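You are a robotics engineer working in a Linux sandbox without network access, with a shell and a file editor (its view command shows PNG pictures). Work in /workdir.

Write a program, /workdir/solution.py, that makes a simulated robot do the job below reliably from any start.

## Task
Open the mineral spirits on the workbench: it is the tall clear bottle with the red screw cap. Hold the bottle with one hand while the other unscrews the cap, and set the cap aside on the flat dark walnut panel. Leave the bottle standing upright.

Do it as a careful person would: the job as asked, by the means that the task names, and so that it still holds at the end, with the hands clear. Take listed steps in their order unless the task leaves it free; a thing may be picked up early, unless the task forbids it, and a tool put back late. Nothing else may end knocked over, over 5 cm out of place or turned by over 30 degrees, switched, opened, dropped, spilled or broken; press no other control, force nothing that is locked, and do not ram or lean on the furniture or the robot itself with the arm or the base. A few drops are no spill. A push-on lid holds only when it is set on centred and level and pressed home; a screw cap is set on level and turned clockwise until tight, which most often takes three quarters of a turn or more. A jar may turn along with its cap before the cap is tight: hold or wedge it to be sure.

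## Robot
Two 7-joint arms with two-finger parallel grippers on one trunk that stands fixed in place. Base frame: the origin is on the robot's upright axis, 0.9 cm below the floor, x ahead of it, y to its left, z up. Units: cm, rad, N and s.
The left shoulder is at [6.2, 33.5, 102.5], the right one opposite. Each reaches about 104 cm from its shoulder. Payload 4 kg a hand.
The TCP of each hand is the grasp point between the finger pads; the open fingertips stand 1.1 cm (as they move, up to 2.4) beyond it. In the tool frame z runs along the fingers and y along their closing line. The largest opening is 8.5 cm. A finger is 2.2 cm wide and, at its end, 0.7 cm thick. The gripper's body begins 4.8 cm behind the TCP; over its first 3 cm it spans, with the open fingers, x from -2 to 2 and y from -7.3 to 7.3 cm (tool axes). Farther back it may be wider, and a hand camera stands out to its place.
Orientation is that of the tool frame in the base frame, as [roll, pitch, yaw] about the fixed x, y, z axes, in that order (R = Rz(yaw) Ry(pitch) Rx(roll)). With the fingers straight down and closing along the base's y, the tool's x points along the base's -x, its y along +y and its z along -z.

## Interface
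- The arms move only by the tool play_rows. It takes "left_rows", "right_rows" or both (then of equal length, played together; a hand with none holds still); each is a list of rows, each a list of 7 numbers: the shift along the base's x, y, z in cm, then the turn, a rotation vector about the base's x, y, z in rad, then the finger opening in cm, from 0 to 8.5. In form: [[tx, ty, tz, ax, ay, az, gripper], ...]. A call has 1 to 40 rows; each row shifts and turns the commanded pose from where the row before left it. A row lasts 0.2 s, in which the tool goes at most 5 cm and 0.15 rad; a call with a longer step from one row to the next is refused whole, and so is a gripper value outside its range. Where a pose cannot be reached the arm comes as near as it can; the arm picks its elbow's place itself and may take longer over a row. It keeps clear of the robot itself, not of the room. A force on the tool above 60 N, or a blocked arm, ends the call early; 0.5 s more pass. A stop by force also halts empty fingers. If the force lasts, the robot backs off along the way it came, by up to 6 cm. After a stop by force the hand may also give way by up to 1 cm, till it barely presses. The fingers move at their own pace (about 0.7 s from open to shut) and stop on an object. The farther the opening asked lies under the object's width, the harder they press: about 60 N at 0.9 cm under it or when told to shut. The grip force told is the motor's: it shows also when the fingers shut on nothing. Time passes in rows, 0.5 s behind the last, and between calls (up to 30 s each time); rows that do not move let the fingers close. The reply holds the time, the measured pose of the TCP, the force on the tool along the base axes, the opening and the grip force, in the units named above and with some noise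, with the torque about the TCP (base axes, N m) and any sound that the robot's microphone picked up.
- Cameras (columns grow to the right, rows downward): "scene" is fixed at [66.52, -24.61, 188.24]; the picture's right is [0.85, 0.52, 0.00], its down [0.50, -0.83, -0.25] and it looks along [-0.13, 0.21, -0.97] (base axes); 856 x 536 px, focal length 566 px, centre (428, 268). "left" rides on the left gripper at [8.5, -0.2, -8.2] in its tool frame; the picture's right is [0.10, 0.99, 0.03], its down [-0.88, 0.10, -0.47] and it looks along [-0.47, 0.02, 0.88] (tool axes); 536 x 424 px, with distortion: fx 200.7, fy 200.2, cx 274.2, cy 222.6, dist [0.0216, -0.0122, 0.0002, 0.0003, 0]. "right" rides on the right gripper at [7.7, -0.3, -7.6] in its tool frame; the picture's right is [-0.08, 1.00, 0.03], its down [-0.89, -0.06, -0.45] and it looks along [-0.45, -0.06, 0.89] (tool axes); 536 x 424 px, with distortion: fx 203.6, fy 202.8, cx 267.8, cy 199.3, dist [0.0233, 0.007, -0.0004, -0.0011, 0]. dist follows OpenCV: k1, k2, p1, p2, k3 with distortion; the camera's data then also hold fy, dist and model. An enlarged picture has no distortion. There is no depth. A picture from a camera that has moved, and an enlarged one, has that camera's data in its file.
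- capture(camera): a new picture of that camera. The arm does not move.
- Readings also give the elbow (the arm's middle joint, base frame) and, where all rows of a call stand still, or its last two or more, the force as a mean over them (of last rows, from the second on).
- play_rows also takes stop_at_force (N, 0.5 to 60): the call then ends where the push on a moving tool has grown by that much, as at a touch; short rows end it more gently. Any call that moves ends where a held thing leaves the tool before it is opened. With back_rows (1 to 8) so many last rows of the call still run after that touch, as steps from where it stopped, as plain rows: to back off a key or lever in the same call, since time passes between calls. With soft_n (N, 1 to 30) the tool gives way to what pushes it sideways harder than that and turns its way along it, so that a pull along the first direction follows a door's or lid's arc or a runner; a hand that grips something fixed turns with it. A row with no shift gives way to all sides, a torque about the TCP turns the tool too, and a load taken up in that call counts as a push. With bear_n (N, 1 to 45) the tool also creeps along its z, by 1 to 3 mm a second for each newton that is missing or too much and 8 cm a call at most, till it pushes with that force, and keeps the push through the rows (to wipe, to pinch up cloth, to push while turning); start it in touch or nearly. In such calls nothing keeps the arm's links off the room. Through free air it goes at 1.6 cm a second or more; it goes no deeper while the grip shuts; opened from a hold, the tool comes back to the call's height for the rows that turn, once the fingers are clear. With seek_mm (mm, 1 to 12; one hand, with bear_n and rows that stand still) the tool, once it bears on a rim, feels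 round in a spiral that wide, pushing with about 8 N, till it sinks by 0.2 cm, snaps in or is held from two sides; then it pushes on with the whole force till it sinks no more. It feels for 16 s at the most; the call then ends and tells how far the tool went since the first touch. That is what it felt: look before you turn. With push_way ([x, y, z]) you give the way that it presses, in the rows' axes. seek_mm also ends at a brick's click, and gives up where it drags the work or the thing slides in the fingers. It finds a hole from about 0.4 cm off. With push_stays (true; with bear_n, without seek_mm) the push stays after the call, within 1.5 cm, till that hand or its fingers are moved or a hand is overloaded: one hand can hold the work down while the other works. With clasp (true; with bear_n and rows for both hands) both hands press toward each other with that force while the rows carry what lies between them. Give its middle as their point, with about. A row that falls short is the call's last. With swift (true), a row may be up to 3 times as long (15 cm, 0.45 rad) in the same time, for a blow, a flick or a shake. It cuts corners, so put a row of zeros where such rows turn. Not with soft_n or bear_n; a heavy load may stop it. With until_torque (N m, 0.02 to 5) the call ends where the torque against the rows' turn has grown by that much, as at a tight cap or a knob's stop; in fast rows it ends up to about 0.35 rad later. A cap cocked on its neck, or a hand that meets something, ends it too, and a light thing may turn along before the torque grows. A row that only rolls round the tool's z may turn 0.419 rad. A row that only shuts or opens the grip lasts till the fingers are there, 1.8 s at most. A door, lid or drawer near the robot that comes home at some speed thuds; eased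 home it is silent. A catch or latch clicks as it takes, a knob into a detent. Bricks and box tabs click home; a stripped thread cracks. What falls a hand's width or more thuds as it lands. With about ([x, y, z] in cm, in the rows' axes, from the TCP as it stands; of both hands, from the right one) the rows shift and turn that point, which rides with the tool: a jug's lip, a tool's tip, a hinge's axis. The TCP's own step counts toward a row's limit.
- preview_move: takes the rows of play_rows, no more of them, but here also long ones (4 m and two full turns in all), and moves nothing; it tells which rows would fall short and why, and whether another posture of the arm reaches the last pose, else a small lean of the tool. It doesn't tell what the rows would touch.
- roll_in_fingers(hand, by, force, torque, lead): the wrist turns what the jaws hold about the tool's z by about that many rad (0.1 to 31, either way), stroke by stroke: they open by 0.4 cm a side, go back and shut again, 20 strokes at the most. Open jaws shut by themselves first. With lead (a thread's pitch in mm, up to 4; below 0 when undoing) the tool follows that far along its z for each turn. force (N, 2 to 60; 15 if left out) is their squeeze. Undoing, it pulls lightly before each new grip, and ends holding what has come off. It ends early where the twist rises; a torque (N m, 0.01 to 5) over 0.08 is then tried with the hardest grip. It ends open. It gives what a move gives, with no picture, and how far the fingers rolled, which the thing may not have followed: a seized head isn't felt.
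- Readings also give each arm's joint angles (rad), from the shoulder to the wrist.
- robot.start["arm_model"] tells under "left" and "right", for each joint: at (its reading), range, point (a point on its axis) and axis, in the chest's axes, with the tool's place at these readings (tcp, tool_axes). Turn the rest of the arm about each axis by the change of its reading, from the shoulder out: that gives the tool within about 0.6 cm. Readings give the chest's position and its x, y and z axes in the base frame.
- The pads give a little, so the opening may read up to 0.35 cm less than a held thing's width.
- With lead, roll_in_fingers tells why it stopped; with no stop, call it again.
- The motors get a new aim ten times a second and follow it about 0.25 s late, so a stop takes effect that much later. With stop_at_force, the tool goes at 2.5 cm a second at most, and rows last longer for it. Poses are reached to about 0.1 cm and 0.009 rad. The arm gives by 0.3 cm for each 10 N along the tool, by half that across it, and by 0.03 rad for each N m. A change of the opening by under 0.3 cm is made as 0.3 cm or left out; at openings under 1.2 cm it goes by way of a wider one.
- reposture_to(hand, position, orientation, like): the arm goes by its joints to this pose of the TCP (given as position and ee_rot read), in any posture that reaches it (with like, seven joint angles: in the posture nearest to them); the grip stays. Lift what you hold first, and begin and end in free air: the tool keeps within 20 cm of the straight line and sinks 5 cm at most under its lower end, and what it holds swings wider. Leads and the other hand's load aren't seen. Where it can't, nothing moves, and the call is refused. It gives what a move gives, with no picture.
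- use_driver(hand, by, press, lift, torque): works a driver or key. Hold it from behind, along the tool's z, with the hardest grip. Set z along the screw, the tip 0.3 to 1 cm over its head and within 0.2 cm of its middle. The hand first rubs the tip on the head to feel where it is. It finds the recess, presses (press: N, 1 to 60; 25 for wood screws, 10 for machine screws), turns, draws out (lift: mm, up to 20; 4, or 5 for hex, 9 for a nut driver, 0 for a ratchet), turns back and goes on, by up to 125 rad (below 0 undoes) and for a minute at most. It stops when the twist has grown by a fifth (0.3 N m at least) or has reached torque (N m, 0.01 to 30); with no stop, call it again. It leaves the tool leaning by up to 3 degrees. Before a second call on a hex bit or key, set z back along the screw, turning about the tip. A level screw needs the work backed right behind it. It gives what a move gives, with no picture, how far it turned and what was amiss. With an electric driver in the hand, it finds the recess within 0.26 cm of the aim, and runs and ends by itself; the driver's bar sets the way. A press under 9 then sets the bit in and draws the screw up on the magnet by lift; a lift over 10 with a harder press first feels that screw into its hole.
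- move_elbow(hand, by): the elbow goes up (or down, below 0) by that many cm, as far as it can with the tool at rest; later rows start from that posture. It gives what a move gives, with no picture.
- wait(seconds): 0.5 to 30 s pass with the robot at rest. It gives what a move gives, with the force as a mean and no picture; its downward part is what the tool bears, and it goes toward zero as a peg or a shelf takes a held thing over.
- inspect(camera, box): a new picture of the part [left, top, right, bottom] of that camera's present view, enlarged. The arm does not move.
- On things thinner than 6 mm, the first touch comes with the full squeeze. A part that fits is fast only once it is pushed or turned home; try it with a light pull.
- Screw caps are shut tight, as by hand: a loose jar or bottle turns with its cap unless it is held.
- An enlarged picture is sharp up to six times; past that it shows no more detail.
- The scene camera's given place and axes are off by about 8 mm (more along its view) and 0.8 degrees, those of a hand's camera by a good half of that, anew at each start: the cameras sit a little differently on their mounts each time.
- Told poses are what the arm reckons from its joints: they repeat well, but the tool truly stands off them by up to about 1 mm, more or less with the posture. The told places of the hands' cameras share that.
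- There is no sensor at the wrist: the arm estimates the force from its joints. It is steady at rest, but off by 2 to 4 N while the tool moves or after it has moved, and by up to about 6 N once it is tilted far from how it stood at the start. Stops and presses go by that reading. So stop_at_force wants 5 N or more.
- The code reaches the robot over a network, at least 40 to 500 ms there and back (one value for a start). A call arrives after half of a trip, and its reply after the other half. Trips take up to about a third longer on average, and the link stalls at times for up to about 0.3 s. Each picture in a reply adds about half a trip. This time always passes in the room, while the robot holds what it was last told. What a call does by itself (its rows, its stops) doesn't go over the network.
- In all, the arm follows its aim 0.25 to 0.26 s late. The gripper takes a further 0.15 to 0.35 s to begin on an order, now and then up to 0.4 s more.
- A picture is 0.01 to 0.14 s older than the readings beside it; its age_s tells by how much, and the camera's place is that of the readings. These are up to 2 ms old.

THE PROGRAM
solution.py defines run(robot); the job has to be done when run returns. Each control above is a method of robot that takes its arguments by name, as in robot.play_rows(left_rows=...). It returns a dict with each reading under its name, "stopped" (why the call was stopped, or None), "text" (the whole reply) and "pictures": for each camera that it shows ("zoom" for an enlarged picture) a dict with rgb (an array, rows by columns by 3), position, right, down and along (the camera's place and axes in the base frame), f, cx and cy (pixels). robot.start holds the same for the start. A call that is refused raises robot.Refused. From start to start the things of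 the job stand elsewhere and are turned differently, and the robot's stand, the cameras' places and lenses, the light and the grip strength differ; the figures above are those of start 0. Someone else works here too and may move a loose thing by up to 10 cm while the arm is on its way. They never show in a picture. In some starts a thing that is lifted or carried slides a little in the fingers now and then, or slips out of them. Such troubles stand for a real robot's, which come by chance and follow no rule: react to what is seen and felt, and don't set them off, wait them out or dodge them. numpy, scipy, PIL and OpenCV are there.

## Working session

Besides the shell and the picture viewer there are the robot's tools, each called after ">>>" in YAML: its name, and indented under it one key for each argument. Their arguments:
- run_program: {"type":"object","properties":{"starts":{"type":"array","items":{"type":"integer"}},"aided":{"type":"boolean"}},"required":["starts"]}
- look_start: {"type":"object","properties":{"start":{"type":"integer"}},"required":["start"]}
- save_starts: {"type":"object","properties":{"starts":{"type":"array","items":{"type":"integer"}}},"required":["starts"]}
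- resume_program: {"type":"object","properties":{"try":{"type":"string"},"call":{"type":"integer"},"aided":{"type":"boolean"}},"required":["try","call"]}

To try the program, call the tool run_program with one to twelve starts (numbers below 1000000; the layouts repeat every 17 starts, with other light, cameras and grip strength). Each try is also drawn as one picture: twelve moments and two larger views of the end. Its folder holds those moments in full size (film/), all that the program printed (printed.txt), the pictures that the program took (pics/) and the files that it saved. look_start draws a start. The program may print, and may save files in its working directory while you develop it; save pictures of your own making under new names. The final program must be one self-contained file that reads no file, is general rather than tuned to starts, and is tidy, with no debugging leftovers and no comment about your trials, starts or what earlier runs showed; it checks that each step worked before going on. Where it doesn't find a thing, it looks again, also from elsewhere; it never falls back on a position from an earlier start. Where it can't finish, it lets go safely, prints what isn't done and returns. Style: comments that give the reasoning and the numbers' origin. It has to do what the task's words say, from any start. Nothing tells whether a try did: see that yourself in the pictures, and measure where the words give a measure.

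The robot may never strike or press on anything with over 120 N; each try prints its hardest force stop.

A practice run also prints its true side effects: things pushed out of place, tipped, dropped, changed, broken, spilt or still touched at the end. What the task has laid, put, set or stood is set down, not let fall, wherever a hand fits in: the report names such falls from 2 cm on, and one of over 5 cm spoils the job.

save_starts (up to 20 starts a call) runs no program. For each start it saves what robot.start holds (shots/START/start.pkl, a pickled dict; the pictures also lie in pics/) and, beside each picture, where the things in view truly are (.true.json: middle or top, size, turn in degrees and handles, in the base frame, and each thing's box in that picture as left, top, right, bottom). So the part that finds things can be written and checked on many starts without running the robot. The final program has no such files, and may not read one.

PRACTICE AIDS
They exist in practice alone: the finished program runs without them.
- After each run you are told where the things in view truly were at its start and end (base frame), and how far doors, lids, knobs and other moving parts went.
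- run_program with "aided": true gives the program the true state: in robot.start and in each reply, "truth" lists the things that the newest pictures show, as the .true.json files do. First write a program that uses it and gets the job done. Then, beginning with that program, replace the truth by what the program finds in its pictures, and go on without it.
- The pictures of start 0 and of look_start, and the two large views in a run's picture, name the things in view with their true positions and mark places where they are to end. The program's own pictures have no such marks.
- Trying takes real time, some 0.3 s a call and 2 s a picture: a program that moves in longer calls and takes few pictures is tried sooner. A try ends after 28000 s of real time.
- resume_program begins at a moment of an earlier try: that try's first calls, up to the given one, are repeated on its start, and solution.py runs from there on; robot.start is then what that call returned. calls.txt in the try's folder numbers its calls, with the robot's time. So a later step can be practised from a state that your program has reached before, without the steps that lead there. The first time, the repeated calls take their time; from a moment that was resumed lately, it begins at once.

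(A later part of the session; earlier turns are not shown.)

View /workdir/runs/018_start0/film.png

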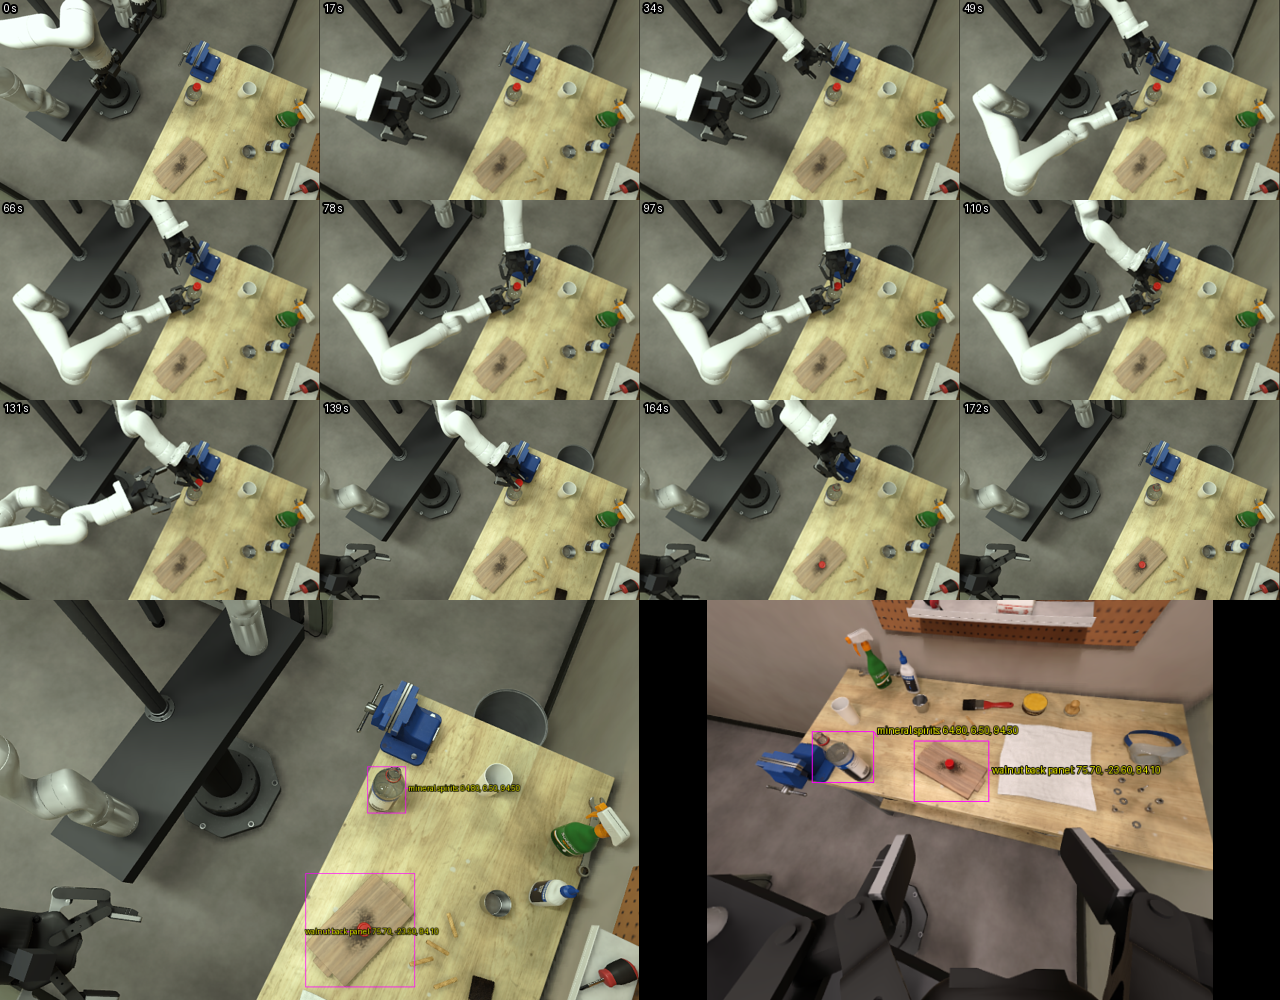

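```bash
cd /workdir && grep -v ' insp \| capt ' runs/018_start1/log.txt | cut -c1-260 | sed -n '10,200p'; grep '##' runs/018_start[02]/log.txt -h | tr '\n' ' ' | cut -c1-2500
```

```text
## fit [67.75 -2.05 119.92] 1.76 0.03
## plan 0.85 0.60 [-0.97 -0.07]
18 47.8 repo right n0 p[59.15 -11.82 127.93] q[-1.1 0.8 -1.7 1.9 0.8 -0.1 -0.1] |l F[-1 -1 -3] Tz-0.04 o8.52/0 |r F[4 1 2] Tz0.51 o8.52/0 min[67.7 -2.1 106.6] y0 t0 lid[67.7 -2.1 118.8] y0 t0
## check [0.01 0.01 0.00] 0.00
20 51.2 play right n12 p[59.17 -11.81 105.63] q[-0.8 0.9 -1.1 2.2 0.8 -0.7 0.4] |l F[0 0 -2] Tz-0.19 o8.52/0 |r F[5 2 0] Tz0.46 o8.52/0 min[67.7 -2.1 106.6] y0 t0 lid[67.7 -2.1 118.8] y0 t0
## check [0.00 -0.00 0.00] 0.01
22 52.7 play right n2 p[61.48 -9.21 105.74] q[-0.7 0.9 -1.1 2.2 0.7 -0.7 0.4] |l F[-1 0 -2] Tz-0.19 o8.52/0 |r F[3 2 1] Tz0.20 o8.52/0 min[67.7 -2.1 106.6] y0 t0 lid[67.7 -2.1 118.8] y0 t0
## check [-0.00 0.00 0.00] 0.00
24 54.1 play right n2 p[63.48 -6.95 105.70] q[-0.6 1.0 -1.0 2.1 0.7 -0.7 0.4] |l F[-1 -1 -1] Tz-0.16 o8.52/0 |r F[3 0 0] Tz0.40 o8.52/0 min[67.7 -2.1 106.6] y0 t0 lid[67.7 -2.1 118.8] y0 t0
## check [-0.01 0.01 0.00] 0.01
26 57.1 play right n10 p[67.75 -2.00 105.73] q[-0.4 1.0 -1.0 1.9 0.6 -0.7 0.4] |l F[-1 -1 -1] Tz-0.17 o8.52/0 |r F[4 1 0] Tz0.41 o8.52/0 min[67.7 -2.1 106.6] y0 t0 lid[67.7 -2.1 118.8] y0 t0
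## check [0.00 0.01 0.00] 0.00
28 58.9 play right n1 p[67.71 -2.01 105.72] q[-0.4 1.0 -1.0 1.9 0.6 -0.7 0.4] |l F[0 -1 -1] Tz-0.16 o8.52/0 |r F[4 0 1] Tz0.43 o8.24/0 min[67.7 -2.1 106.6] y0 t0 lid[67.7 -2.1 118.8] y0 t0
29 60.3 play right n1 p[67.74 -2.03 105.72] q[-0.4 1.0 -1.0 1.9 0.6 -0.7 0.4] |l F[0 -1 -1] Tz-0.16 o8.52/0 |r F[5 1 1] Tz0.41 o7.92/0 min[67.7 -2.1 106.6] y1 t0 lid[67.7 -2.1 118.8] y1 t0
30 61.8 play right n1 p[67.73 -2.07 105.75] q[-0.4 1.0 -1.0 1.9 0.6 -0.7 0.4] |l F[0 -1 -1] Tz-0.18 o8.52/0 |r F[6 1 1] Tz0.38 o7.60/3 min[67.8 -2.1 106.6] y1 t0 lid[67.7 -2.0 118.8] y1 t0
31 62.9 play right n1 p[67.71 -2.10 105.77] q[-0.4 1.0 -1.0 1.9 0.6 -0.7 0.4] |l F[0 -1 -1] Tz-0.18 o8.52/0 |r F[4 1 1] Tz0.26 o7.24/9 min[67.8 -2.0 106.6] y1 t0 lid[67.8 -2.0 118.8] y1 t0
32 64.0 play right n1 p[67.71 -2.06 105.79] q[-0.4 1.0 -1.0 1.9 0.6 -0.7 0.4] |l F[0 -1 -1] Tz-0.18 o8.52/0 |r F[3 0 2] Tz0.27 o7.04/16 min[67.8 -2.0 106.6] y2 t0 lid[67.8 -1.9 118.8] y2 t0
## squeezed 6.90 16.10
## check [0.09 0.20 0.00] 0.00
## held
34 66.3 play left n5 p[67.18 -0.98 124.29] q[0.4 0.4 0.2 1.1 -0.8 0.9 1.0] |l F[-1 2 -1] Tz-0.25 o5.84/0 |r F[3 -1 2] Tz0.28 o7.04/16 min[67.8 -2.0 106.6] y2 t0 lid[67.8 -1.9 118.8] y2 t0
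35 68.2 play left n5 p[67.18 -0.91 120.27] q[0.3 0.4 0.1 1.3 -0.9 0.8 1.1] |l F[-1 0 0] Tz-0.12 o5.84/0 |r F[3 0 2] Tz0.28 o7.04/16 min[67.8 -2.0 106.6] y2 t0 lid[67.8 -1.9 118.8] y2 t0
36 70.4 play left n1 p[67.18 -0.94 120.26] q[0.3 0.4 0.1 1.3 -0.9 0.8 1.1] |l F[-1 0 0] Tz-0.08 o3.64/73 |r F[3 0 2] Tz0.26 o7.04/16 min[67.8 -2.0 106.6] y2 t0 lid[67.8 -1.9 118.8] y2 t0
37 73.1 play left n10 p[66.74 -1.76 120.37] q[1.4 0.6 1.1 1.3 -0.1 0.7 -0.4] |l F[0 2 -2] Tz-0.48 o3.64/74 |r F[4 1 3] Tz0.44 o7.04/16 min[67.8 -1.9 106.6] y2 t0 lid[67.8 -1.9 118.9] y53 t0
## stroke None
38 74.6 play left n1 p[66.73 -1.75 120.38] q[1.4 0.6 1.1 1.3 -0.1 0.7 -0.4] |l F[0 2 -2] Tz-0.47 o5.80/0 |r F[4 0 3] Tz0.46 o7.04/15 min[67.8 -1.9 106.6] y2 t0 lid[67.8 -1.8 118.9] y53 t0
39 77.6 play left n11 p[67.21 -0.97 120.44] q[0.2 0.4 -0.0 1.2 -0.8 0.8 1.1] |l F[0 1 -1] Tz-0.38 o5.80/0 |r F[4 -1 2] Tz0.44 o7.04/16 min[67.8 -2.0 106.6] y2 t0 lid[67.8 -1.9 118.9] y53 t0
40 79.6 play left n1 p[67.17 -0.95 120.39] q[0.2 0.4 -0.0 1.2 -0.8 0.8 1.1] |l F[0 0 -2] Tz-0.40 o3.68/73 |r F[5 -1 2] Tz0.53 o7.04/16 min[67.8 -1.9 106.6] y2 t0 lid[67.8 -1.9 118.9] y53 t0
41 82.8 play left n10 p[66.66 -1.79 120.50] q[1.3 0.5 1.0 1.3 -0.1 0.7 -0.5] |l F[0 0 -1] Tz-0.20 o3.68/73 |r F[5 2 1] Tz0.48 o7.04/12 min[67.8 -1.9 106.6] y2 t0 lid[67.8 -1.9 118.9] y105 t0
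## stroke None
42 84.3 play left n1 p[66.66 -1.78 120.50] q[1.3 0.5 1.0 1.3 -0.1 0.7 -0.5] |l F[0 0 -2] Tz-0.20 o5.84/0 |r F[5 1 0] Tz0.47 o7.04/13 min[67.8 -2.0 106.6] y2 t0 lid[67.8 -2.0 118.9] y105 t0
43 87.3 play left n11 p[67.22 -0.93 120.50] q[0.2 0.4 -0.1 1.2 -0.7 0.8 1.0] |l F[0 -1 -1] Tz-0.30 o5.84/0 |r F[4 0 0] Tz0.54 o7.04/13 min[67.8 -2.0 106.6] y2 t0 lid[67.8 -2.0 118.9] y105 t0
44 89.0 play left n1 p[67.17 -0.92 120.47] q[0.2 0.4 -0.1 1.2 -0.7 0.8 1.0] |l F[0 -1 0] Tz-0.31 o3.68/76 |r F[6 0 1] Tz0.58 o7.04/12 min[67.8 -1.9 106.6] y2 t0 lid[67.8 -1.9 118.9] y105 t0
45 91.7 play left n10 p[66.67 -1.74 120.56] q[1.3 0.5 1.0 1.3 -0.0 0.7 -0.5] |l F[-2 1 -2] Tz-0.39 o3.68/76 |r F[7 0 0] Tz0.73 o7.04/12 min[67.8 -1.9 106.6] y3 t0 lid[67.9 -1.9 119.0] y157 t0
## stroke None
46 93.0 play left n1 p[66.68 -1.74 120.57] q[1.3 0.5 1.0 1.3 -0.0 0.7 -0.5] |l F[-1 1 -2] Tz-0.39 o5.84/0 |r F[6 -1 0] Tz0.76 o7.04/12 min[67.8 -1.9 106.6] y3 t0 lid[67.8 -1.9 119.0] y157 t0
47 96.1 play left n11 p[67.17 -0.95 120.57] q[0.2 0.4 -0.2 1.2 -0.7 0.8 1.0] |l F[1 0 -1] Tz-0.25 o5.84/0 |r F[5 -1 0] Tz0.68 o7.04/12 min[67.8 -2.0 106.6] y3 t0 lid[67.8 -1.9 119.0] y157 t0
48 98.8 play left n1 p[67.16 -0.92 120.53] q[0.2 0.4 -0.2 1.2 -0.7 0.8 1.0] |l F[0 0 -1] Tz-0.16 o3.68/76 |r F[6 -1 0] Tz0.66 o7.04/13 min[67.8 -1.9 106.6] y3 t0 lid[67.9 -1.9 119.0] y158 t0
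49 101.6 play left n10 p[66.73 -1.75 120.65] q[1.3 0.5 1.0 1.3 -0.0 0.7 -0.5] |l F[-2 1 -5] Tz-0.15 o3.68/76 |r F[3 4 2] Tz0.10 o7.04/13 min[67.8 -1.9 106.6] y3 t1 lid[67.9 -1.8 119.1] y-150 t1
## stroke None
50 103.9 play left n1 p[66.74 -1.78 120.64] q[1.3 0.5 1.0 1.3 -0.0 0.7 -0.5] |l F[-3 1 -2] Tz-0.23 o5.84/0 |r F[2 2 2] Tz0.19 o7.04/12 min[67.8 -1.9 106.6] y3 t0 lid[67.9 -1.9 119.0] y-151 t0
51 106.9 play left n11 p[67.15 -0.93 120.70] q[0.1 0.4 -0.2 1.2 -0.7 0.8 1.0] |l F[0 0 -1] Tz-0.38 o5.84/0 |r F[2 1 1] Tz0.20 o7.04/12 min[67.8 -2.0 106.6] y3 t0 lid[67.8 -1.9 119.0] y-151 t0
52 108.4 play left n1 p[67.14 -0.94 120.65] q[0.1 0.4 -0.2 1.2 -0.7 0.8 1.0] |l F[0 0 -1] Tz-0.35 o3.68/76 |r F[2 1 1] Tz0.24 o7.04/13 min[67.8 -2.0 106.6] y3 t0 lid[67.8 -1.9 119.0] y-151 t0
53 111.1 play left n10 p[66.69 -1.75 120.76] q[1.3 0.5 1.0 1.3 0.0 0.7 -0.6] |l F[-1 1 -2] Tz-0.29 o3.68/76 |r F[3 2 2] Tz0.22 o7.04/13 min[67.8 -1.9 106.6] y3 t0 lid[67.9 -1.9 119.1] y-99 t0
## stroke None
54 112.7 play left n1 p[66.69 -1.74 120.77] q[1.3 0.5 1.0 1.3 0.0 0.7 -0.6] |l F[-2 1 -2] Tz-0.30 o5.84/0 |r F[3 2 2] Tz0.25 o7.04/12 min[67.8 -1.9 106.6] y3 t0 lid[67.9 -1.9 119.1] y-99 t0
55 115.7 play left n11 p[67.24 -0.91 120.81] q[0.1 0.4 -0.2 1.2 -0.7 0.8 1.0] |l F[0 0 -1] Tz-0.40 o5.84/0 |r F[2 1 2] Tz0.24 o7.04/12 min[67.8 -2.0 106.6] y3 t0 lid[67.8 -1.9 119.1] y-99 t0
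56 117.9 play left n1 p[67.16 -0.97 120.81] q[0.1 0.4 -0.2 1.2 -0.7 0.8 1.0] |l F[0 0 -1] Tz-0.36 o3.68/73 |r F[2 1 2] Tz0.25 o7.04/12 min[67.8 -2.0 106.6] y3 t0 lid[67.8 -1.9 119.1] y-99 t0
57 120.7 play left n10 p[66.65 -1.82 120.87] q[1.3 0.5 1.0 1.3 0.1 0.7 -0.6] |l F[0 1 -1] Tz-0.38 o3.68/73 |r F[3 2 0] Tz0.36 o7.04/13 min[67.8 -2.0 106.6] y3 t0 lid[67.8 -1.9 119.1] y-48 t0
## stroke None
58 122.0 play left n3 p[66.68 -1.74 121.31] q[1.3 0.5 0.9 1.3 0.1 0.7 -0.6] |l F[0 0 -4] Tz-0.30 o3.68/73 |r F[3 2 0] Tz0.33 o7.04/12 min[67.8 -1.9 106.6] y3 t0 lid[67.8 -1.8 119.6] y-48 t0
## pull 0.44
59 125.7 play left n15 p[66.74 -1.78 124.82] q[1.3 0.5 0.9 1.1 0.0 0.8 -0.5] |l F[-2 0 -4] Tz-0.27 o3.68/73 |r F[3 2 0] Tz0.33 o7.04/12 min[67.8 -1.9 106.6] y3 t0 lid[67.9 -1.9 123.1] y-48 t0
## lift None
60 127.1 play right n1 p[67.75 -2.03 105.74] q[-0.4 1.0 -1.0 1.9 0.6 -0.7 0.4] |l F[-3 0 -4] Tz-0.25 o3.68/73 |r F[4 2 0] Tz0.38 o8.52/0 min[67.8 -2.0 106.6] y3 t0 lid[67.9 -1.9 123.0] y-48 t0
## let go
61 129.8 play right n10 p[63.39 -6.95 105.77] q[-0.6 1.0 -1.0 2.1 0.7 -0.7 0.4] |l F[-3 0 -4] Tz-0.28 o3.68/73 |r F[5 2 3] Tz0.35 o8.52/0 min[67.8 -2.0 106.6] y3 t0 lid[67.9 -1.9 123.0] y-48 t0
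62 131.1 play right n3 p[59.16 -11.83 105.76] q[-0.8 0.9 -1.1 2.2 0.8 -0.7 0.4] |l F[-2 0 -3] Tz-0.25 o3.68/73 |r F[4 1 0] Tz0.26 o8.52/0 min[67.8 -2.0 106.6] y3 t0 lid[67.9 -1.9 123.0] y-48 t0
## left it
63 133.4 play right n8 p[59.17 -11.89 127.02] q[-1.1 0.7 -1.7 1.9 0.9 -0.1 -0.1] |l F[-1 -1 -3] Tz-0.13 o3.68/73 |r F[4 4 0] Tz0.05 o8.52/0 min[67.8 -2.0 106.6] y3 t0 lid[67.9 -1.9 123.0] y-48 t0
64 139.7 repo right n0 p[47.97 -42.01 134.02] q[-0.7 -0.1 0.1 1.4 -0.7 1.4 1.0] |l F[-1 0 -3] Tz-0.04 o3.64/73 |r F[4 0 0] Tz0.00 o8.52/0 min[67.8 -2.0 106.6] y3 t0 lid[67.9 -1.9 123.0] y-50 t0
## panel [1.00 0.00 0.00]
68 148.0 play left n30 p[68.68 -30.77 103.14] q[0.9 0.9 0.2 0.9 -0.3 0.4 0.2] |l F[1 -1 -1] Tz-0.17 o3.64/72 |r F[3 1 0] Tz-0.09 o8.52/0 min[67.8 -2.0 106.6] y3 t0 lid[69.4 -31.6 101.5] y-94 t4
## carried None
69 153.4 play left n39 p[68.68 -30.76 98.67] q[0.9 1.0 0.1 1.0 -0.4 0.2 0.2] |l F[0 -1 0] Tz-0.12 o3.64/72 |r F[3 2 0] Tz-0.17 o8.52/0 min[67.8 -2.0 106.6] y3 t0 lid[69.5 -31.6 97.0] y-94 t4 STOP stopped in row 24 (left hand): the force on the tool changed by 
## down stopped in row 24 (left hand): the force on the tool changed by as much as was asked; the commanded pose now lies on the row's line, as far along as the tool got
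70 154.7 play left n1 p[68.68 -30.77 98.66] q[0.9 1.0 0.2 1.0 -0.3 0.3 0.2] |l F[0 0 -1] Tz-0.15 o6.52/0 |r F[3 2 0] Tz-0.16 o8.52/0 min[67.8 -2.0 106.6] y3 t0 lid[69.4 -31.5 96.9] y-93 t0
## open
71 156.2 play left n3 p[68.72 -30.71 102.87] q[0.9 0.9 0.2 0.9 -0.3 0.4 0.2] |l F[0 0 -2] Tz-0.43 o6.52/0 |r F[3 2 0] Tz-0.16 o8.52/0 min[67.8 -2.0 106.6] y3 t0 lid[69.4 -31.5 96.9] y-93 t0
72 162.8 play left n30 p[66.87 -3.09 124.50] q[1.2 0.5 0.9 1.1 0.0 0.8 -0.5] |l F[-1 0 -1] Tz-0.22 o6.52/0 |r F[3 2 0] Tz-0.20 o8.52/0 min[67.8 -2.0 106.6] y3 t0 lid[69.4 -31.5 96.9] y-93 t0
73 163.8 play left n1 p[66.80 -3.06 126.90] q[1.2 0.5 0.8 1.0 0.0 0.9 -0.5] |l F[-1 0 -2] Tz-0.18 o6.52/0 |r F[3 2 0] Tz-0.21 o8.52/0 min[67.8 -2.0 106.6] y3 t0 lid[69.4 -31.5 96.9] y-93 t0
74 167.5 repo left n0 p[49.98 24.01 136.04] q[0.1 -0.2 0.0 1.4 -0.2 1.1 0.3] |l F[1 0 -2] Tz-0.32 o6.52/0 |r F[3 1 0] Tz-0.13 o8.52/0 min[67.8 -2.0 106.6] y3 t0 lid[69.4 -31.5 96.9] y-93 t0
## end [[68.37 -31.04 97.73]]
## fit [64.68 6.32 106.34] 1.45 0.04 ## plan 1.00 0.60 [-0.88 0.02] ## check [-0.00 -0.00 0.00] 0.01 ## check [0.00 0.00 0.00] 0.01 ## check [-0.00 0.00 0.00] 0.01 ## check [-0.01 -0.01 0.00] 0.01 ## check [-0.01 -0.00 0.00] 0.01 ## squeezed 5.94 17.90 ## check [0.04 0.19 0.00] 0.01 ## held ## stroke None ## stroke None ## stroke None ## stroke None ## stroke None ## stroke None ## pull 0.50 ## lift None ## let go ## left it ## panel [0.00 0.00 0.00] ## carried None ## down stopped in row 25 (left hand): the force on the tool changed by as much as was asked; the commanded pose now lies on the row's line, as far along as the tool got ## open ## end [[77.16 -23.43 85.71]] ## fit [95.02 10.37 118.56] 1.64 0.02 ## plan 0.85 0.35 [-0.70 0.20] ## no reposture ## check [0.01 0.01 0.00] 0.01 ## check [0.00 0.01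 0.00] 0.00 ## check [0.01 0.02 0.00] 0.00 ## check [0.00 0.02 0.00] 0.01 ## check [0.00 0.01 0.00] 0.01 ## squeezed 6.58 19.80 ## check [0.17 0.32 0.00] 0.01 ## held ## stroke None ## stroke None ## stroke None ## stroke None ## stroke None ## stroke None ## pull 0.43 ## lift None ## let go ## left it ## panel [0.00 0.50 0.00] ## carried None ## down stopped in row 22 (left hand): the force on the tool changed by as much as was asked; the commanded pose now lies on the row's line, as far along as the tool got ## open ## end [[74.23 -16.27 96.25]] 
```

```bash
cd /workdir && cat > dev/sum.sh <<'E'
#!/bin/bash
for d in $(ls -d /workdir/runs/$1_* | sort -t t -k3 -n); do echo -n "$(basename $d): "; grep -h '##\|REFUSED\|STOP\|TXT' $d/log.txt | grep -v '## check \[-\?0.0[0-4] -\?0.0[0-4]\|stroke None\|## held\|## let go\|## left it\|## open\|lift None\|carried None\|as much as was asked' | sed -E 's/ n[0-9]+ p\[.*(STOP|TXT)/ \1/; s/## //' | cut -c1-${2:-130} | tr '\n' ';'; cat $d/printed.txt | tail -2; echo; done
E
chmod +x dev/sum.sh; dev/sum.sh 018 300
```

```text
018_start0: fit [64.68 6.32 106.34] 1.45 0.04;plan 1.00 0.60 [-0.88 0.02];squeezed 5.94 17.90;check [0.04 0.19 0.00] 0.01;pull 0.50;panel [0.00 0.00 0.00];end [[77.16 -23.43 85.71]];
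018_start1: fit [67.75 -2.05 119.92] 1.76 0.03;plan 0.85 0.60 [-0.97 -0.07];squeezed 6.90 16.10;check [0.09 0.20 0.00] 0.00;pull 0.44;panel [1.00 0.00 0.00];end [[68.37 -31.04 97.73]];
018_start2: fit [95.02 10.37 118.56] 1.64 0.02;plan 0.85 0.35 [-0.70 0.20];18 reposture_to right REFUSED it found no way there; nothing moved;no reposture;squeezed 6.58 19.80;check [0.17 0.32 0.00] 0.01;pull 0.43;panel [0.00 0.50 0.00];77 158.6 play left TXT left hand out of reach, approached as far as the arm can: row 2 (row 2: joint 4 at its end (1 is at the shoulder); short by 0.6 cm and 0.0 rad);end [[74.23 -16.27 96.25]];
```

>>> run_program:
  starts: [105,106,107,108,109,110,111,112,113,114,117,118]
  aided: true

```text
start 105: the program ran to its end; ended at 198 s after 84 calls; force stops 0; side effects: none; picture: runs/019_start105/film.png
truly, at the start (base frame, cm): mineral spirits middle [90.2, 5.6, 103.5], turned -86.0 degrees; walnut back panel middle [76.7, -30.2, 92.0], turned -139.0 degrees; vice screw bar middle [53.6, 26.4, 95.8], turned to -0.0 degrees (shut 0.0, open 200.0); vice jaw middle [61.3, 26.8, 98.3], slid to -0.0 (shut 0.0, open 8.2)
truly, at the end (base frame, cm): mineral spirits middle [90.3, 5.7, 103.5], turned -86.0 degrees; walnut back panel middle [76.7, -30.2, 92.0], turned -139.0 degrees; vice jaw middle [61.3, 26.8, 98.3], slid to -0.0 (shut 0.0, open 8.2); vice screw bar middle [53.6, 26.4, 95.8], turned to -0.0 degrees (shut 0.0, open 200.0)
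truly, parts that move: vice screw bar turns from 0 (shut) to 200 (open) degrees: -0 at the start, -0 to -0 on the way, -0 at the end; vice jaw slides from 0 (shut) to 82 (open) mm: -0 at the start, -0 to -0 on the way, -0 at the end; water spray bottle trigger turns from 0 (shut) to 20 (open) degrees: -0 at the start, -0 to -0 on the way, -0 at the end; left workbench drawer slides from 0 (shut) to 395 (open) mm: 0 at the start, 0 to 0 on the way, 0 at the end; right workbench drawer slides from 0 (shut) to 395 (open) mm: 0 at the start, 0 to 0 on the way, 0 at the end

start 106: the program ran to its end; ended at 181 s after 82 calls; force stops 0; side effects: none; picture: runs/019_start106/film.png
truly, at the start (base frame, cm): mineral spirits middle [61.8, 3.4, 94.6], turned -100.0 degrees; walnut back panel middle [73.3, -15.0, 84.1], turned -61.0 degrees; lid middle [61.8, 3.4, 105.4], turned -100.0 degrees; vice screw bar middle [49.7, 30.3, 87.6], turned to -0.0 degrees (shut 0.0, open 200.0); vice jaw middle [56.8, 30.7, 89.8], slid to -0.0 (shut 0.0, open 7.5)
truly, at the end (base frame, cm): mineral spirits middle [61.9, 3.5, 94.6], turned -102.0 degrees; walnut back panel middle [73.3, -15.0, 84.1], turned -61.0 degrees
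truly, parts that move: vice screw bar turns from 0 (shut) to 200 (open) degrees: -0 at the start, -0 to -0 on the way, -0 at the end; vice jaw slides from 0 (shut) to 75 (open) mm: -0 at the start, -0 to -0 on the way, -0 at the end; water spray bottle trigger turns from 0 (shut) to 20 (open) degrees: -0 at the start, -0 to -0 on the way, -0 at the end

start 107: the program ran to its end; ended at 153 s after 80 calls; force stops 0; side effects: none; picture: runs/019_start107/film.png
truly, at the start (base frame, cm): mineral spirits middle [70.4, 15.5, 103.0], turned 59.0 degrees; walnut back panel middle [83.0, -21.3, 91.5], turned 165.0 degrees; vice screw bar middle [51.1, 28.5, 95.3], turned to -0.0 degrees (shut 0.0, open 200.0); vice jaw middle [58.7, 29.2, 97.7], slid to -0.0 (shut 0.0, open 8.2); lid middle [70.4, 15.5, 114.8], turned 132.0 degrees
truly, at the end (base frame, cm): mineral spirits middle [70.5, 15.6, 103.0], turned 61.0 degrees; walnut back panel middle [83.0, -21.3, 91.5], turned 165.0 degrees; vice jaw middle [58.7, 29.2, 97.7], slid to -0.0 (shut 0.0, open 8.2); vice screw bar middle [51.1, 28.5, 95.3], turned to -0.0 degrees (shut 0.0, open 200.0)
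truly, parts that move: vice screw bar turns from 0 (shut) to 200 (open) degrees: -0 at the start, -0 to -0 on the way, -0 at the end; vice jaw slides from 0 (shut) to 82 (open) mm: -0 at the start, -0 to -0 on the way, -0 at the end; left workbench drawer slides from 0 (shut) to 394 (open) mm: 0 at the start, 0 to 0 on the way, 0 at the end

start 108: the program ran to its end; ended at 165 s after 79 calls; force stops 0; side effects: none; picture: runs/019_start108/film.png
truly, at the start (base frame, cm): mineral spirits middle [65.7, -9.0, 93.6], turned 160.0 degrees; walnut back panel middle [71.1, -30.2, 83.1], turned 126.0 degrees; lid middle [65.7, -9.0, 104.4], turned -152.0 degrees; vice screw bar middle [54.6, 21.6, 86.6], turned to 0.0 degrees (shut 0.0, open 200.0); vice jaw middle [61.5, 20.9, 88.8], slid to 0.0 (shut 0.0, open 7.5)
truly, at the end (base frame, cm): mineral spirits middle [65.8, -8.9, 93.6], turned 160.0 degrees; walnut back panel middle [71.1, -30.2, 83.1], turned 126.0 degrees
truly, parts that move: vice screw bar turns from 0 (shut) to 200 (open) degrees: 0 at the start, 0 to 0 on the way, 0 at the end; vice jaw slides from 0 (shut) to 75 (open) mm: 0 at the start, 0 to 0 on the way, 0 at the end; water spray bottle trigger turns from 0 (shut) to 20 (open) degrees: -0 at the start, -0 to -0 on the way, -0 at the end

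start 109: the program ran to its end; ended at 162 s after 80 calls; force stops 0; side effects: white spirit broken; picture: runs/019_start109/film.png
truly, at the start (base frame, cm): mineral spirits middle [88.6, 0.0, 97.4], turned -5.0 degrees; walnut back panel middle [77.2, -30.5, 86.6], turned 34.0 degrees; vice screw bar middle [57.0, 23.7, 90.1], turned to -0.0 degrees (shut 0.0, open 200.0); vice jaw middle [64.3, 23.5, 92.4], slid to -0.0 (shut 0.0, open 7.7)
truly, at the end (base frame, cm): mineral spirits middle [88.9, 0.0, 97.4], turned 35.0 degrees; walnut back panel middle [77.2, -30.5, 86.6], turned 34.0 degrees
truly, parts that move: vice screw bar turns from 0 (shut) to 200 (open) degrees: -0 at the start, -0 to -0 on the way, -0 at the end; vice jaw slides from 0 (shut) to 77 (open) mm: -0 at the start, -0 to -0 on the way, -0 at the end; water spray bottle trigger turns from 0 (shut) to 20 (open) degrees: -0 at the start, -0 to -0 on the way, -0 at the end; left workbench drawer slides from 0 (shut) to 371 (open) mm: 0 at the start, 0 to 0 on the way, 0 at the end

start 110: the program ran to its end; ended at 170 s after 86 calls; force stops 0; side effects: none; picture: runs/019_start110/film.png
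truly, at the start (base frame, cm): mineral spirits middle [76.0, 7.2, 95.3], turned -170.0 degrees; walnut back panel middle [76.6, -11.9, 84.7], turned 69.0 degrees; vice screw bar middle [55.6, 26.6, 88.2], turned to -0.0 degrees (shut 0.0, open 200.0); vice jaw middle [62.7, 26.8, 90.4], slid to -0.0 (shut 0.0, open 7.6); lid middle [76.0, 7.2, 106.2], turned -102.0 degrees
truly, at the end (base frame, cm): mineral spirits middle [75.9, 7.2, 95.3], turned -172.0 degrees; walnut back panel middle [76.6, -11.9, 84.7], turned 69.0 degrees
truly, parts that move: vice screw bar turns from 0 (shut) to 200 (open) degrees: -0 at the start, -0 to -0 on the way, -0 at the end; vice jaw slides from 0 (shut) to 76 (open) mm: -0 at the start, -0 to -0 on the way, -0 at the end; water spray bottle trigger turns from 0 (shut) to 20 (open) degrees: -0 at the start, -0 to -0 on the way, -0 at the end; left workbench drawer slides from 0 (shut) to 365 (open) mm: 0 at the start, 0 to 0 on the way, 0 at the end

start 111: the program ran to its end; ended at 22 s after 9 calls; force stops 0; side effects: none; picture: runs/019_start111/film.png
truly, at the start (base frame, cm): mineral spirits middle [64.1, 6.0, 92.8], turned -62.0 degrees; walnut back panel middle [71.3, -17.9, 82.4], turned 79.0 degrees; lid middle [64.1, 6.0, 103.4], turned -8.0 degrees; vice screw bar middle [55.6, 21.7, 85.9], turned to 0.0 degrees (shut 0.0, open 200.0)
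truly, at the end (base frame, cm): mineral spirits middle [64.1, 6.0, 92.8], turned -62.0 degrees; walnut back panel middle [71.3, -17.9, 82.4], turned 79.0 degrees; lid middle [64.1, 6.0, 103.4], turned -8.0 degrees; vice jaw middle [62.5, 20.9, 88.1], slid to 0.0 (shut 0.0, open 7.4); vice screw bar middle [55.6, 21.7, 85.9], turned to 0.0 degrees (shut 0.0, open 200.0); brush cup middle [81.9, 18.4, 86.3], turned -31.0 degrees; water spray bottle trigger middle [97.1, 17.8, 98.3], turned to -0.0 degrees (shut 0.0, open 20.0); water spray bottle middle [98.4, 15.2, 92.0], turned -63.0 degrees
truly, parts that move: vice screw bar turns from 0 (shut) to 200 (open) degrees: 0 at the start, 0 to 0 on the way, 0 at the end; vice jaw slides from 0 (shut) to 74 (open) mm: 0 at the start, 0 to 0 on the way, 0 at the end; water spray bottle trigger turns from 0 (shut) to 20 (open) degrees: -0 at the start, -0 to -0 on the way, -0 at the end
Not done: Moved()

start 112: the program ran to its end; ended at 165 s after 83 calls; force stops 0; side effects: none; picture: runs/019_start112/film.png
truly, at the start (base frame, cm): mineral spirits middle [84.3, 10.6, 93.3], turned -170.0 degrees; walnut back panel middle [71.8, -19.2, 82.8], turned 17.0 degrees; vice screw bar middle [51.1, 27.9, 86.2], turned to 0.0 degrees (shut 0.0, open 200.0); vice jaw middle [58.0, 28.6, 88.5], slid to 0.0 (shut 0.0, open 7.5)
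truly, at the end (base frame, cm): mineral spirits middle [84.2, 10.8, 93.3], turned -162.0 degrees; walnut back panel middle [71.8, -19.2, 82.8], turned 17.0 degrees
truly, parts that move: vice screw bar turns from 0 (shut) to 200 (open) degrees: 0 at the start, 0 to 0 on the way, 0 at the end; vice jaw slides from 0 (shut) to 75 (open) mm: 0 at the start, 0 to 0 on the way, 0 at the end; water spray bottle trigger turns from 0 (shut) to 20 (open) degrees: -0 at the start, -0 to -0 on the way, -0 at the end; left workbench drawer slides from 0 (shut) to 361 (open) mm: 0 at the start, 0 to 0 on the way, 0 at the end

start 113: the program ran to its end; ended at 168 s after 78 calls; force stops 0; side effects: none; picture: runs/019_start113/film.png
truly, at the start (base frame, cm): mineral spirits middle [96.0, -1.4, 102.0], turned 144.0 degrees; walnut back panel middle [75.4, -5.4, 90.5], turned 8.0 degrees; vice screw bar middle [54.4, 27.4, 94.2], turned to -0.0 degrees (shut 0.0, open 200.0); vice jaw middle [62.0, 27.5, 96.7], slid to -0.0 (shut 0.0, open 8.2)
truly, at the end (base frame, cm): mineral spirits middle [96.0, -1.3, 102.0], turned 145.0 degrees; walnut back panel middle [75.4, -5.4, 90.5], turned 8.0 degrees; vice jaw middle [62.0, 27.5, 96.7], slid to -0.0 (shut 0.0, open 8.2); vice screw bar middle [54.4, 27.4, 94.2], turned to -0.0 degrees (shut 0.0, open 200.0)
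truly, parts that move: vice screw bar turns from 0 (shut) to 200 (open) degrees: -0 at the start, -0 to -0 on the way, -0 at the end; vice jaw slides from 0 (shut) to 82 (open) mm: -0 at the start, -0 to -0 on the way, -0 at the end; water spray bottle trigger turns from 0 (shut) to 20 (open) degrees: -0 at the start, -0 to -0 on the way, -0 at the end; left workbench drawer slides from 0 (shut) to 395 (open) mm: 0 at the start, 0 to 0 on the way, 0 at the end

start 114: the program ran to its end; ended at 180 s after 78 calls; force stops 0; side effects: none; picture: runs/019_start114/film.png
truly, at the start (base frame, cm): mineral spirits middle [69.0, -2.3, 103.0], turned 98.0 degrees; walnut back panel middle [76.3, -25.1, 91.5], turned -45.0 degrees; lid middle [69.0, -2.3, 114.7], turned 98.0 degrees; vice screw bar middle [51.0, 28.9, 95.3], turned to -0.0 degrees (shut 0.0, open 200.0); vice jaw middle [58.7, 29.2, 97.7], slid to -0.0 (shut 0.0, open 8.2)
truly, at the end (base frame, cm): mineral spirits middle [69.1, -2.2, 103.0], turned 97.0 degrees; walnut back panel middle [76.4, -25.2, 91.5], turned -45.0 degrees; vice jaw middle [58.7, 29.2, 97.7], slid to -0.0 (shut 0.0, open 8.2); vice screw bar middle [51.0, 28.9, 95.3], turned to -0.0 degrees (shut 0.0, open 200.0)
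truly, parts that move: vice screw bar turns from 0 (shut) to 200 (open) degrees: -0 at the start, -0 to -0 on the way, -0 at the end; vice jaw slides from 0 (shut) to 82 (open) mm: -0 at the start, -0 to -0 on the way, -0 at the end; water spray bottle trigger turns from 0 (shut) to 20 (open) degrees: -0 at the start, -0 to -0 on the way, -0 at the end; left workbench drawer slides from 0 (shut) to 394 (open) mm: 0 at the start, 0 to 0 on the way, 0 at the end

start 117: the program ran to its end; ended at 68 s after 40 calls; force stops 0; side effects: white spirit is still touched; white spirit/cap is still touched; picture: runs/019_start117/film.png
truly, at the start (base frame, cm): mineral spirits middle [71.2, 7.1, 103.3], turned 155.0 degrees; walnut back panel middle [74.5, -22.7, 91.9], turned -112.0 degrees; vice screw bar middle [57.8, 25.0, 95.6], turned to -0.0 degrees (shut 0.0, open 200.0); lid middle [71.2, 7.1, 115.0], turned 155.0 degrees; vice jaw middle [65.4, 24.6, 98.1], slid to -0.0 (shut 0.0, open 8.2)
truly, at the end (base frame, cm): mineral spirits middle [71.3, 7.3, 103.3], turned 156.0 degrees; walnut back panel middle [74.5, -22.7, 91.9], turned -112.0 degrees; lid middle [71.3, 7.3, 115.1], turned -152.0 degrees; brush cup middle [83.1, 12.4, 96.0], turned 2.0 degrees; vice jaw middle [65.4, 24.6, 98.1], slid to -0.0 (shut 0.0, open 8.2); water spray bottle middle [94.1, 7.3, 102.4], turned -117.0 degrees; vice screw bar middle [57.8, 25.0, 95.6], turned to -0.0 degrees (shut 0.0, open 200.0); water spray bottle trigger middle [95.6, 10.1, 109.4], turned to -0.0 degrees (shut 0.0, open 20.0); left workbench drawer middle [82.6, -6.1, 78.4], slid to 0.0 (shut 0.0, open 39.5); glue bottle middle [102.7, -1.6, 99.2], turned -59.0 degrees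; dowel tin middle [99.8, -16.6, 93.4], turned -34.0 degrees
truly, parts that move: vice screw bar turns from 0 (shut) to 200 (open) degrees: -0 at the start, -0 to -0 on the way, -0 at the end; vice jaw slides from 0 (shut) to 82 (open) mm: -0 at the start, -0 to -0 on the way, -0 at the end; water spray bottle trigger turns from 0 (shut) to 20 (open) degrees: -0 at the start, -0 to -0 on the way, -0 at the end; left workbench drawer slides from 0 (shut) to 395 (open) mm: 0 at the start, 0 to 0 on the way, 0 at the end
Not done: Failed('the cap did not turn: stopped in row 10 (right hand): the held thing left the tool; the commanded pose is now the measured one')

start 118: the program ran to its end; ended at 153 s after 71 calls; force stops 0; side effects: none; picture: runs/019_start118/film.png
truly, at the start (base frame, cm): mineral spirits middle [89.0, 1.3, 104.6], turned 94.0 degrees; walnut back panel middle [75.5, -25.4, 92.9], turned -113.0 degrees; vice screw bar middle [59.5, 23.0, 96.7], turned to -0.0 degrees (shut 0.0, open 200.0); vice jaw middle [67.3, 22.6, 99.2], slid to -0.0 (shut 0.0, open 8.4)
truly, at the end (base frame, cm): mineral spirits middle [89.0, 1.3, 104.6], turned 92.0 degrees; walnut back panel middle [75.5, -25.4, 92.9], turned -113.0 degrees; lid middle [96.0, -31.1, 94.1], turned -164.0 degrees; dowel pin middle [101.6, -27.7, 92.4], turned 110.0 degrees; dowel tin middle [104.0, -16.9, 94.5], turned 23.0 degrees; dowel pin middle [104.0, -32.1, 92.4], turned 85.0 degrees; dowel pin middle [103.4, -35.3, 92.4], turned 94.0 degrees; dowel pin middle [100.8, -43.5, 92.4], turned 68.0 degrees; left workbench drawer middle [85.1, -8.7, 79.1], slid to 0.0 (shut 0.0, open 40.4); glue bottle middle [106.8, -6.7, 101.8], turned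 -95.0 degrees; water spray bottle trigger middle [104.6, 5.5, 110.8], turned to -0.0 degrees (shut 0.0, open 20.0); water spray bottle middle [107.3, 3.7, 103.7], turned -35.0 degrees
truly, parts that move: vice screw bar turns from 0 (shut) to 200 (open) degrees: -0 at the start, -0 to -0 on the way, -0 at the end; vice jaw slides from 0 (shut) to 84 (open) mm: -0 at the start, -0 to -0 on the way, -0 at the end; water spray bottle trigger turns from 0 (shut) to 20 (open) degrees: -0 at the start, -0 to -0 on the way, -0 at the end; left workbench drawer slides from 0 (shut) to 404 (open) mm: 0 at the start, 0 to 0 on the way, 0 at the end
Not done: Failed('stopped in row 23 (left hand): the held thing left the tool; the commanded pose is now the measured one')
```

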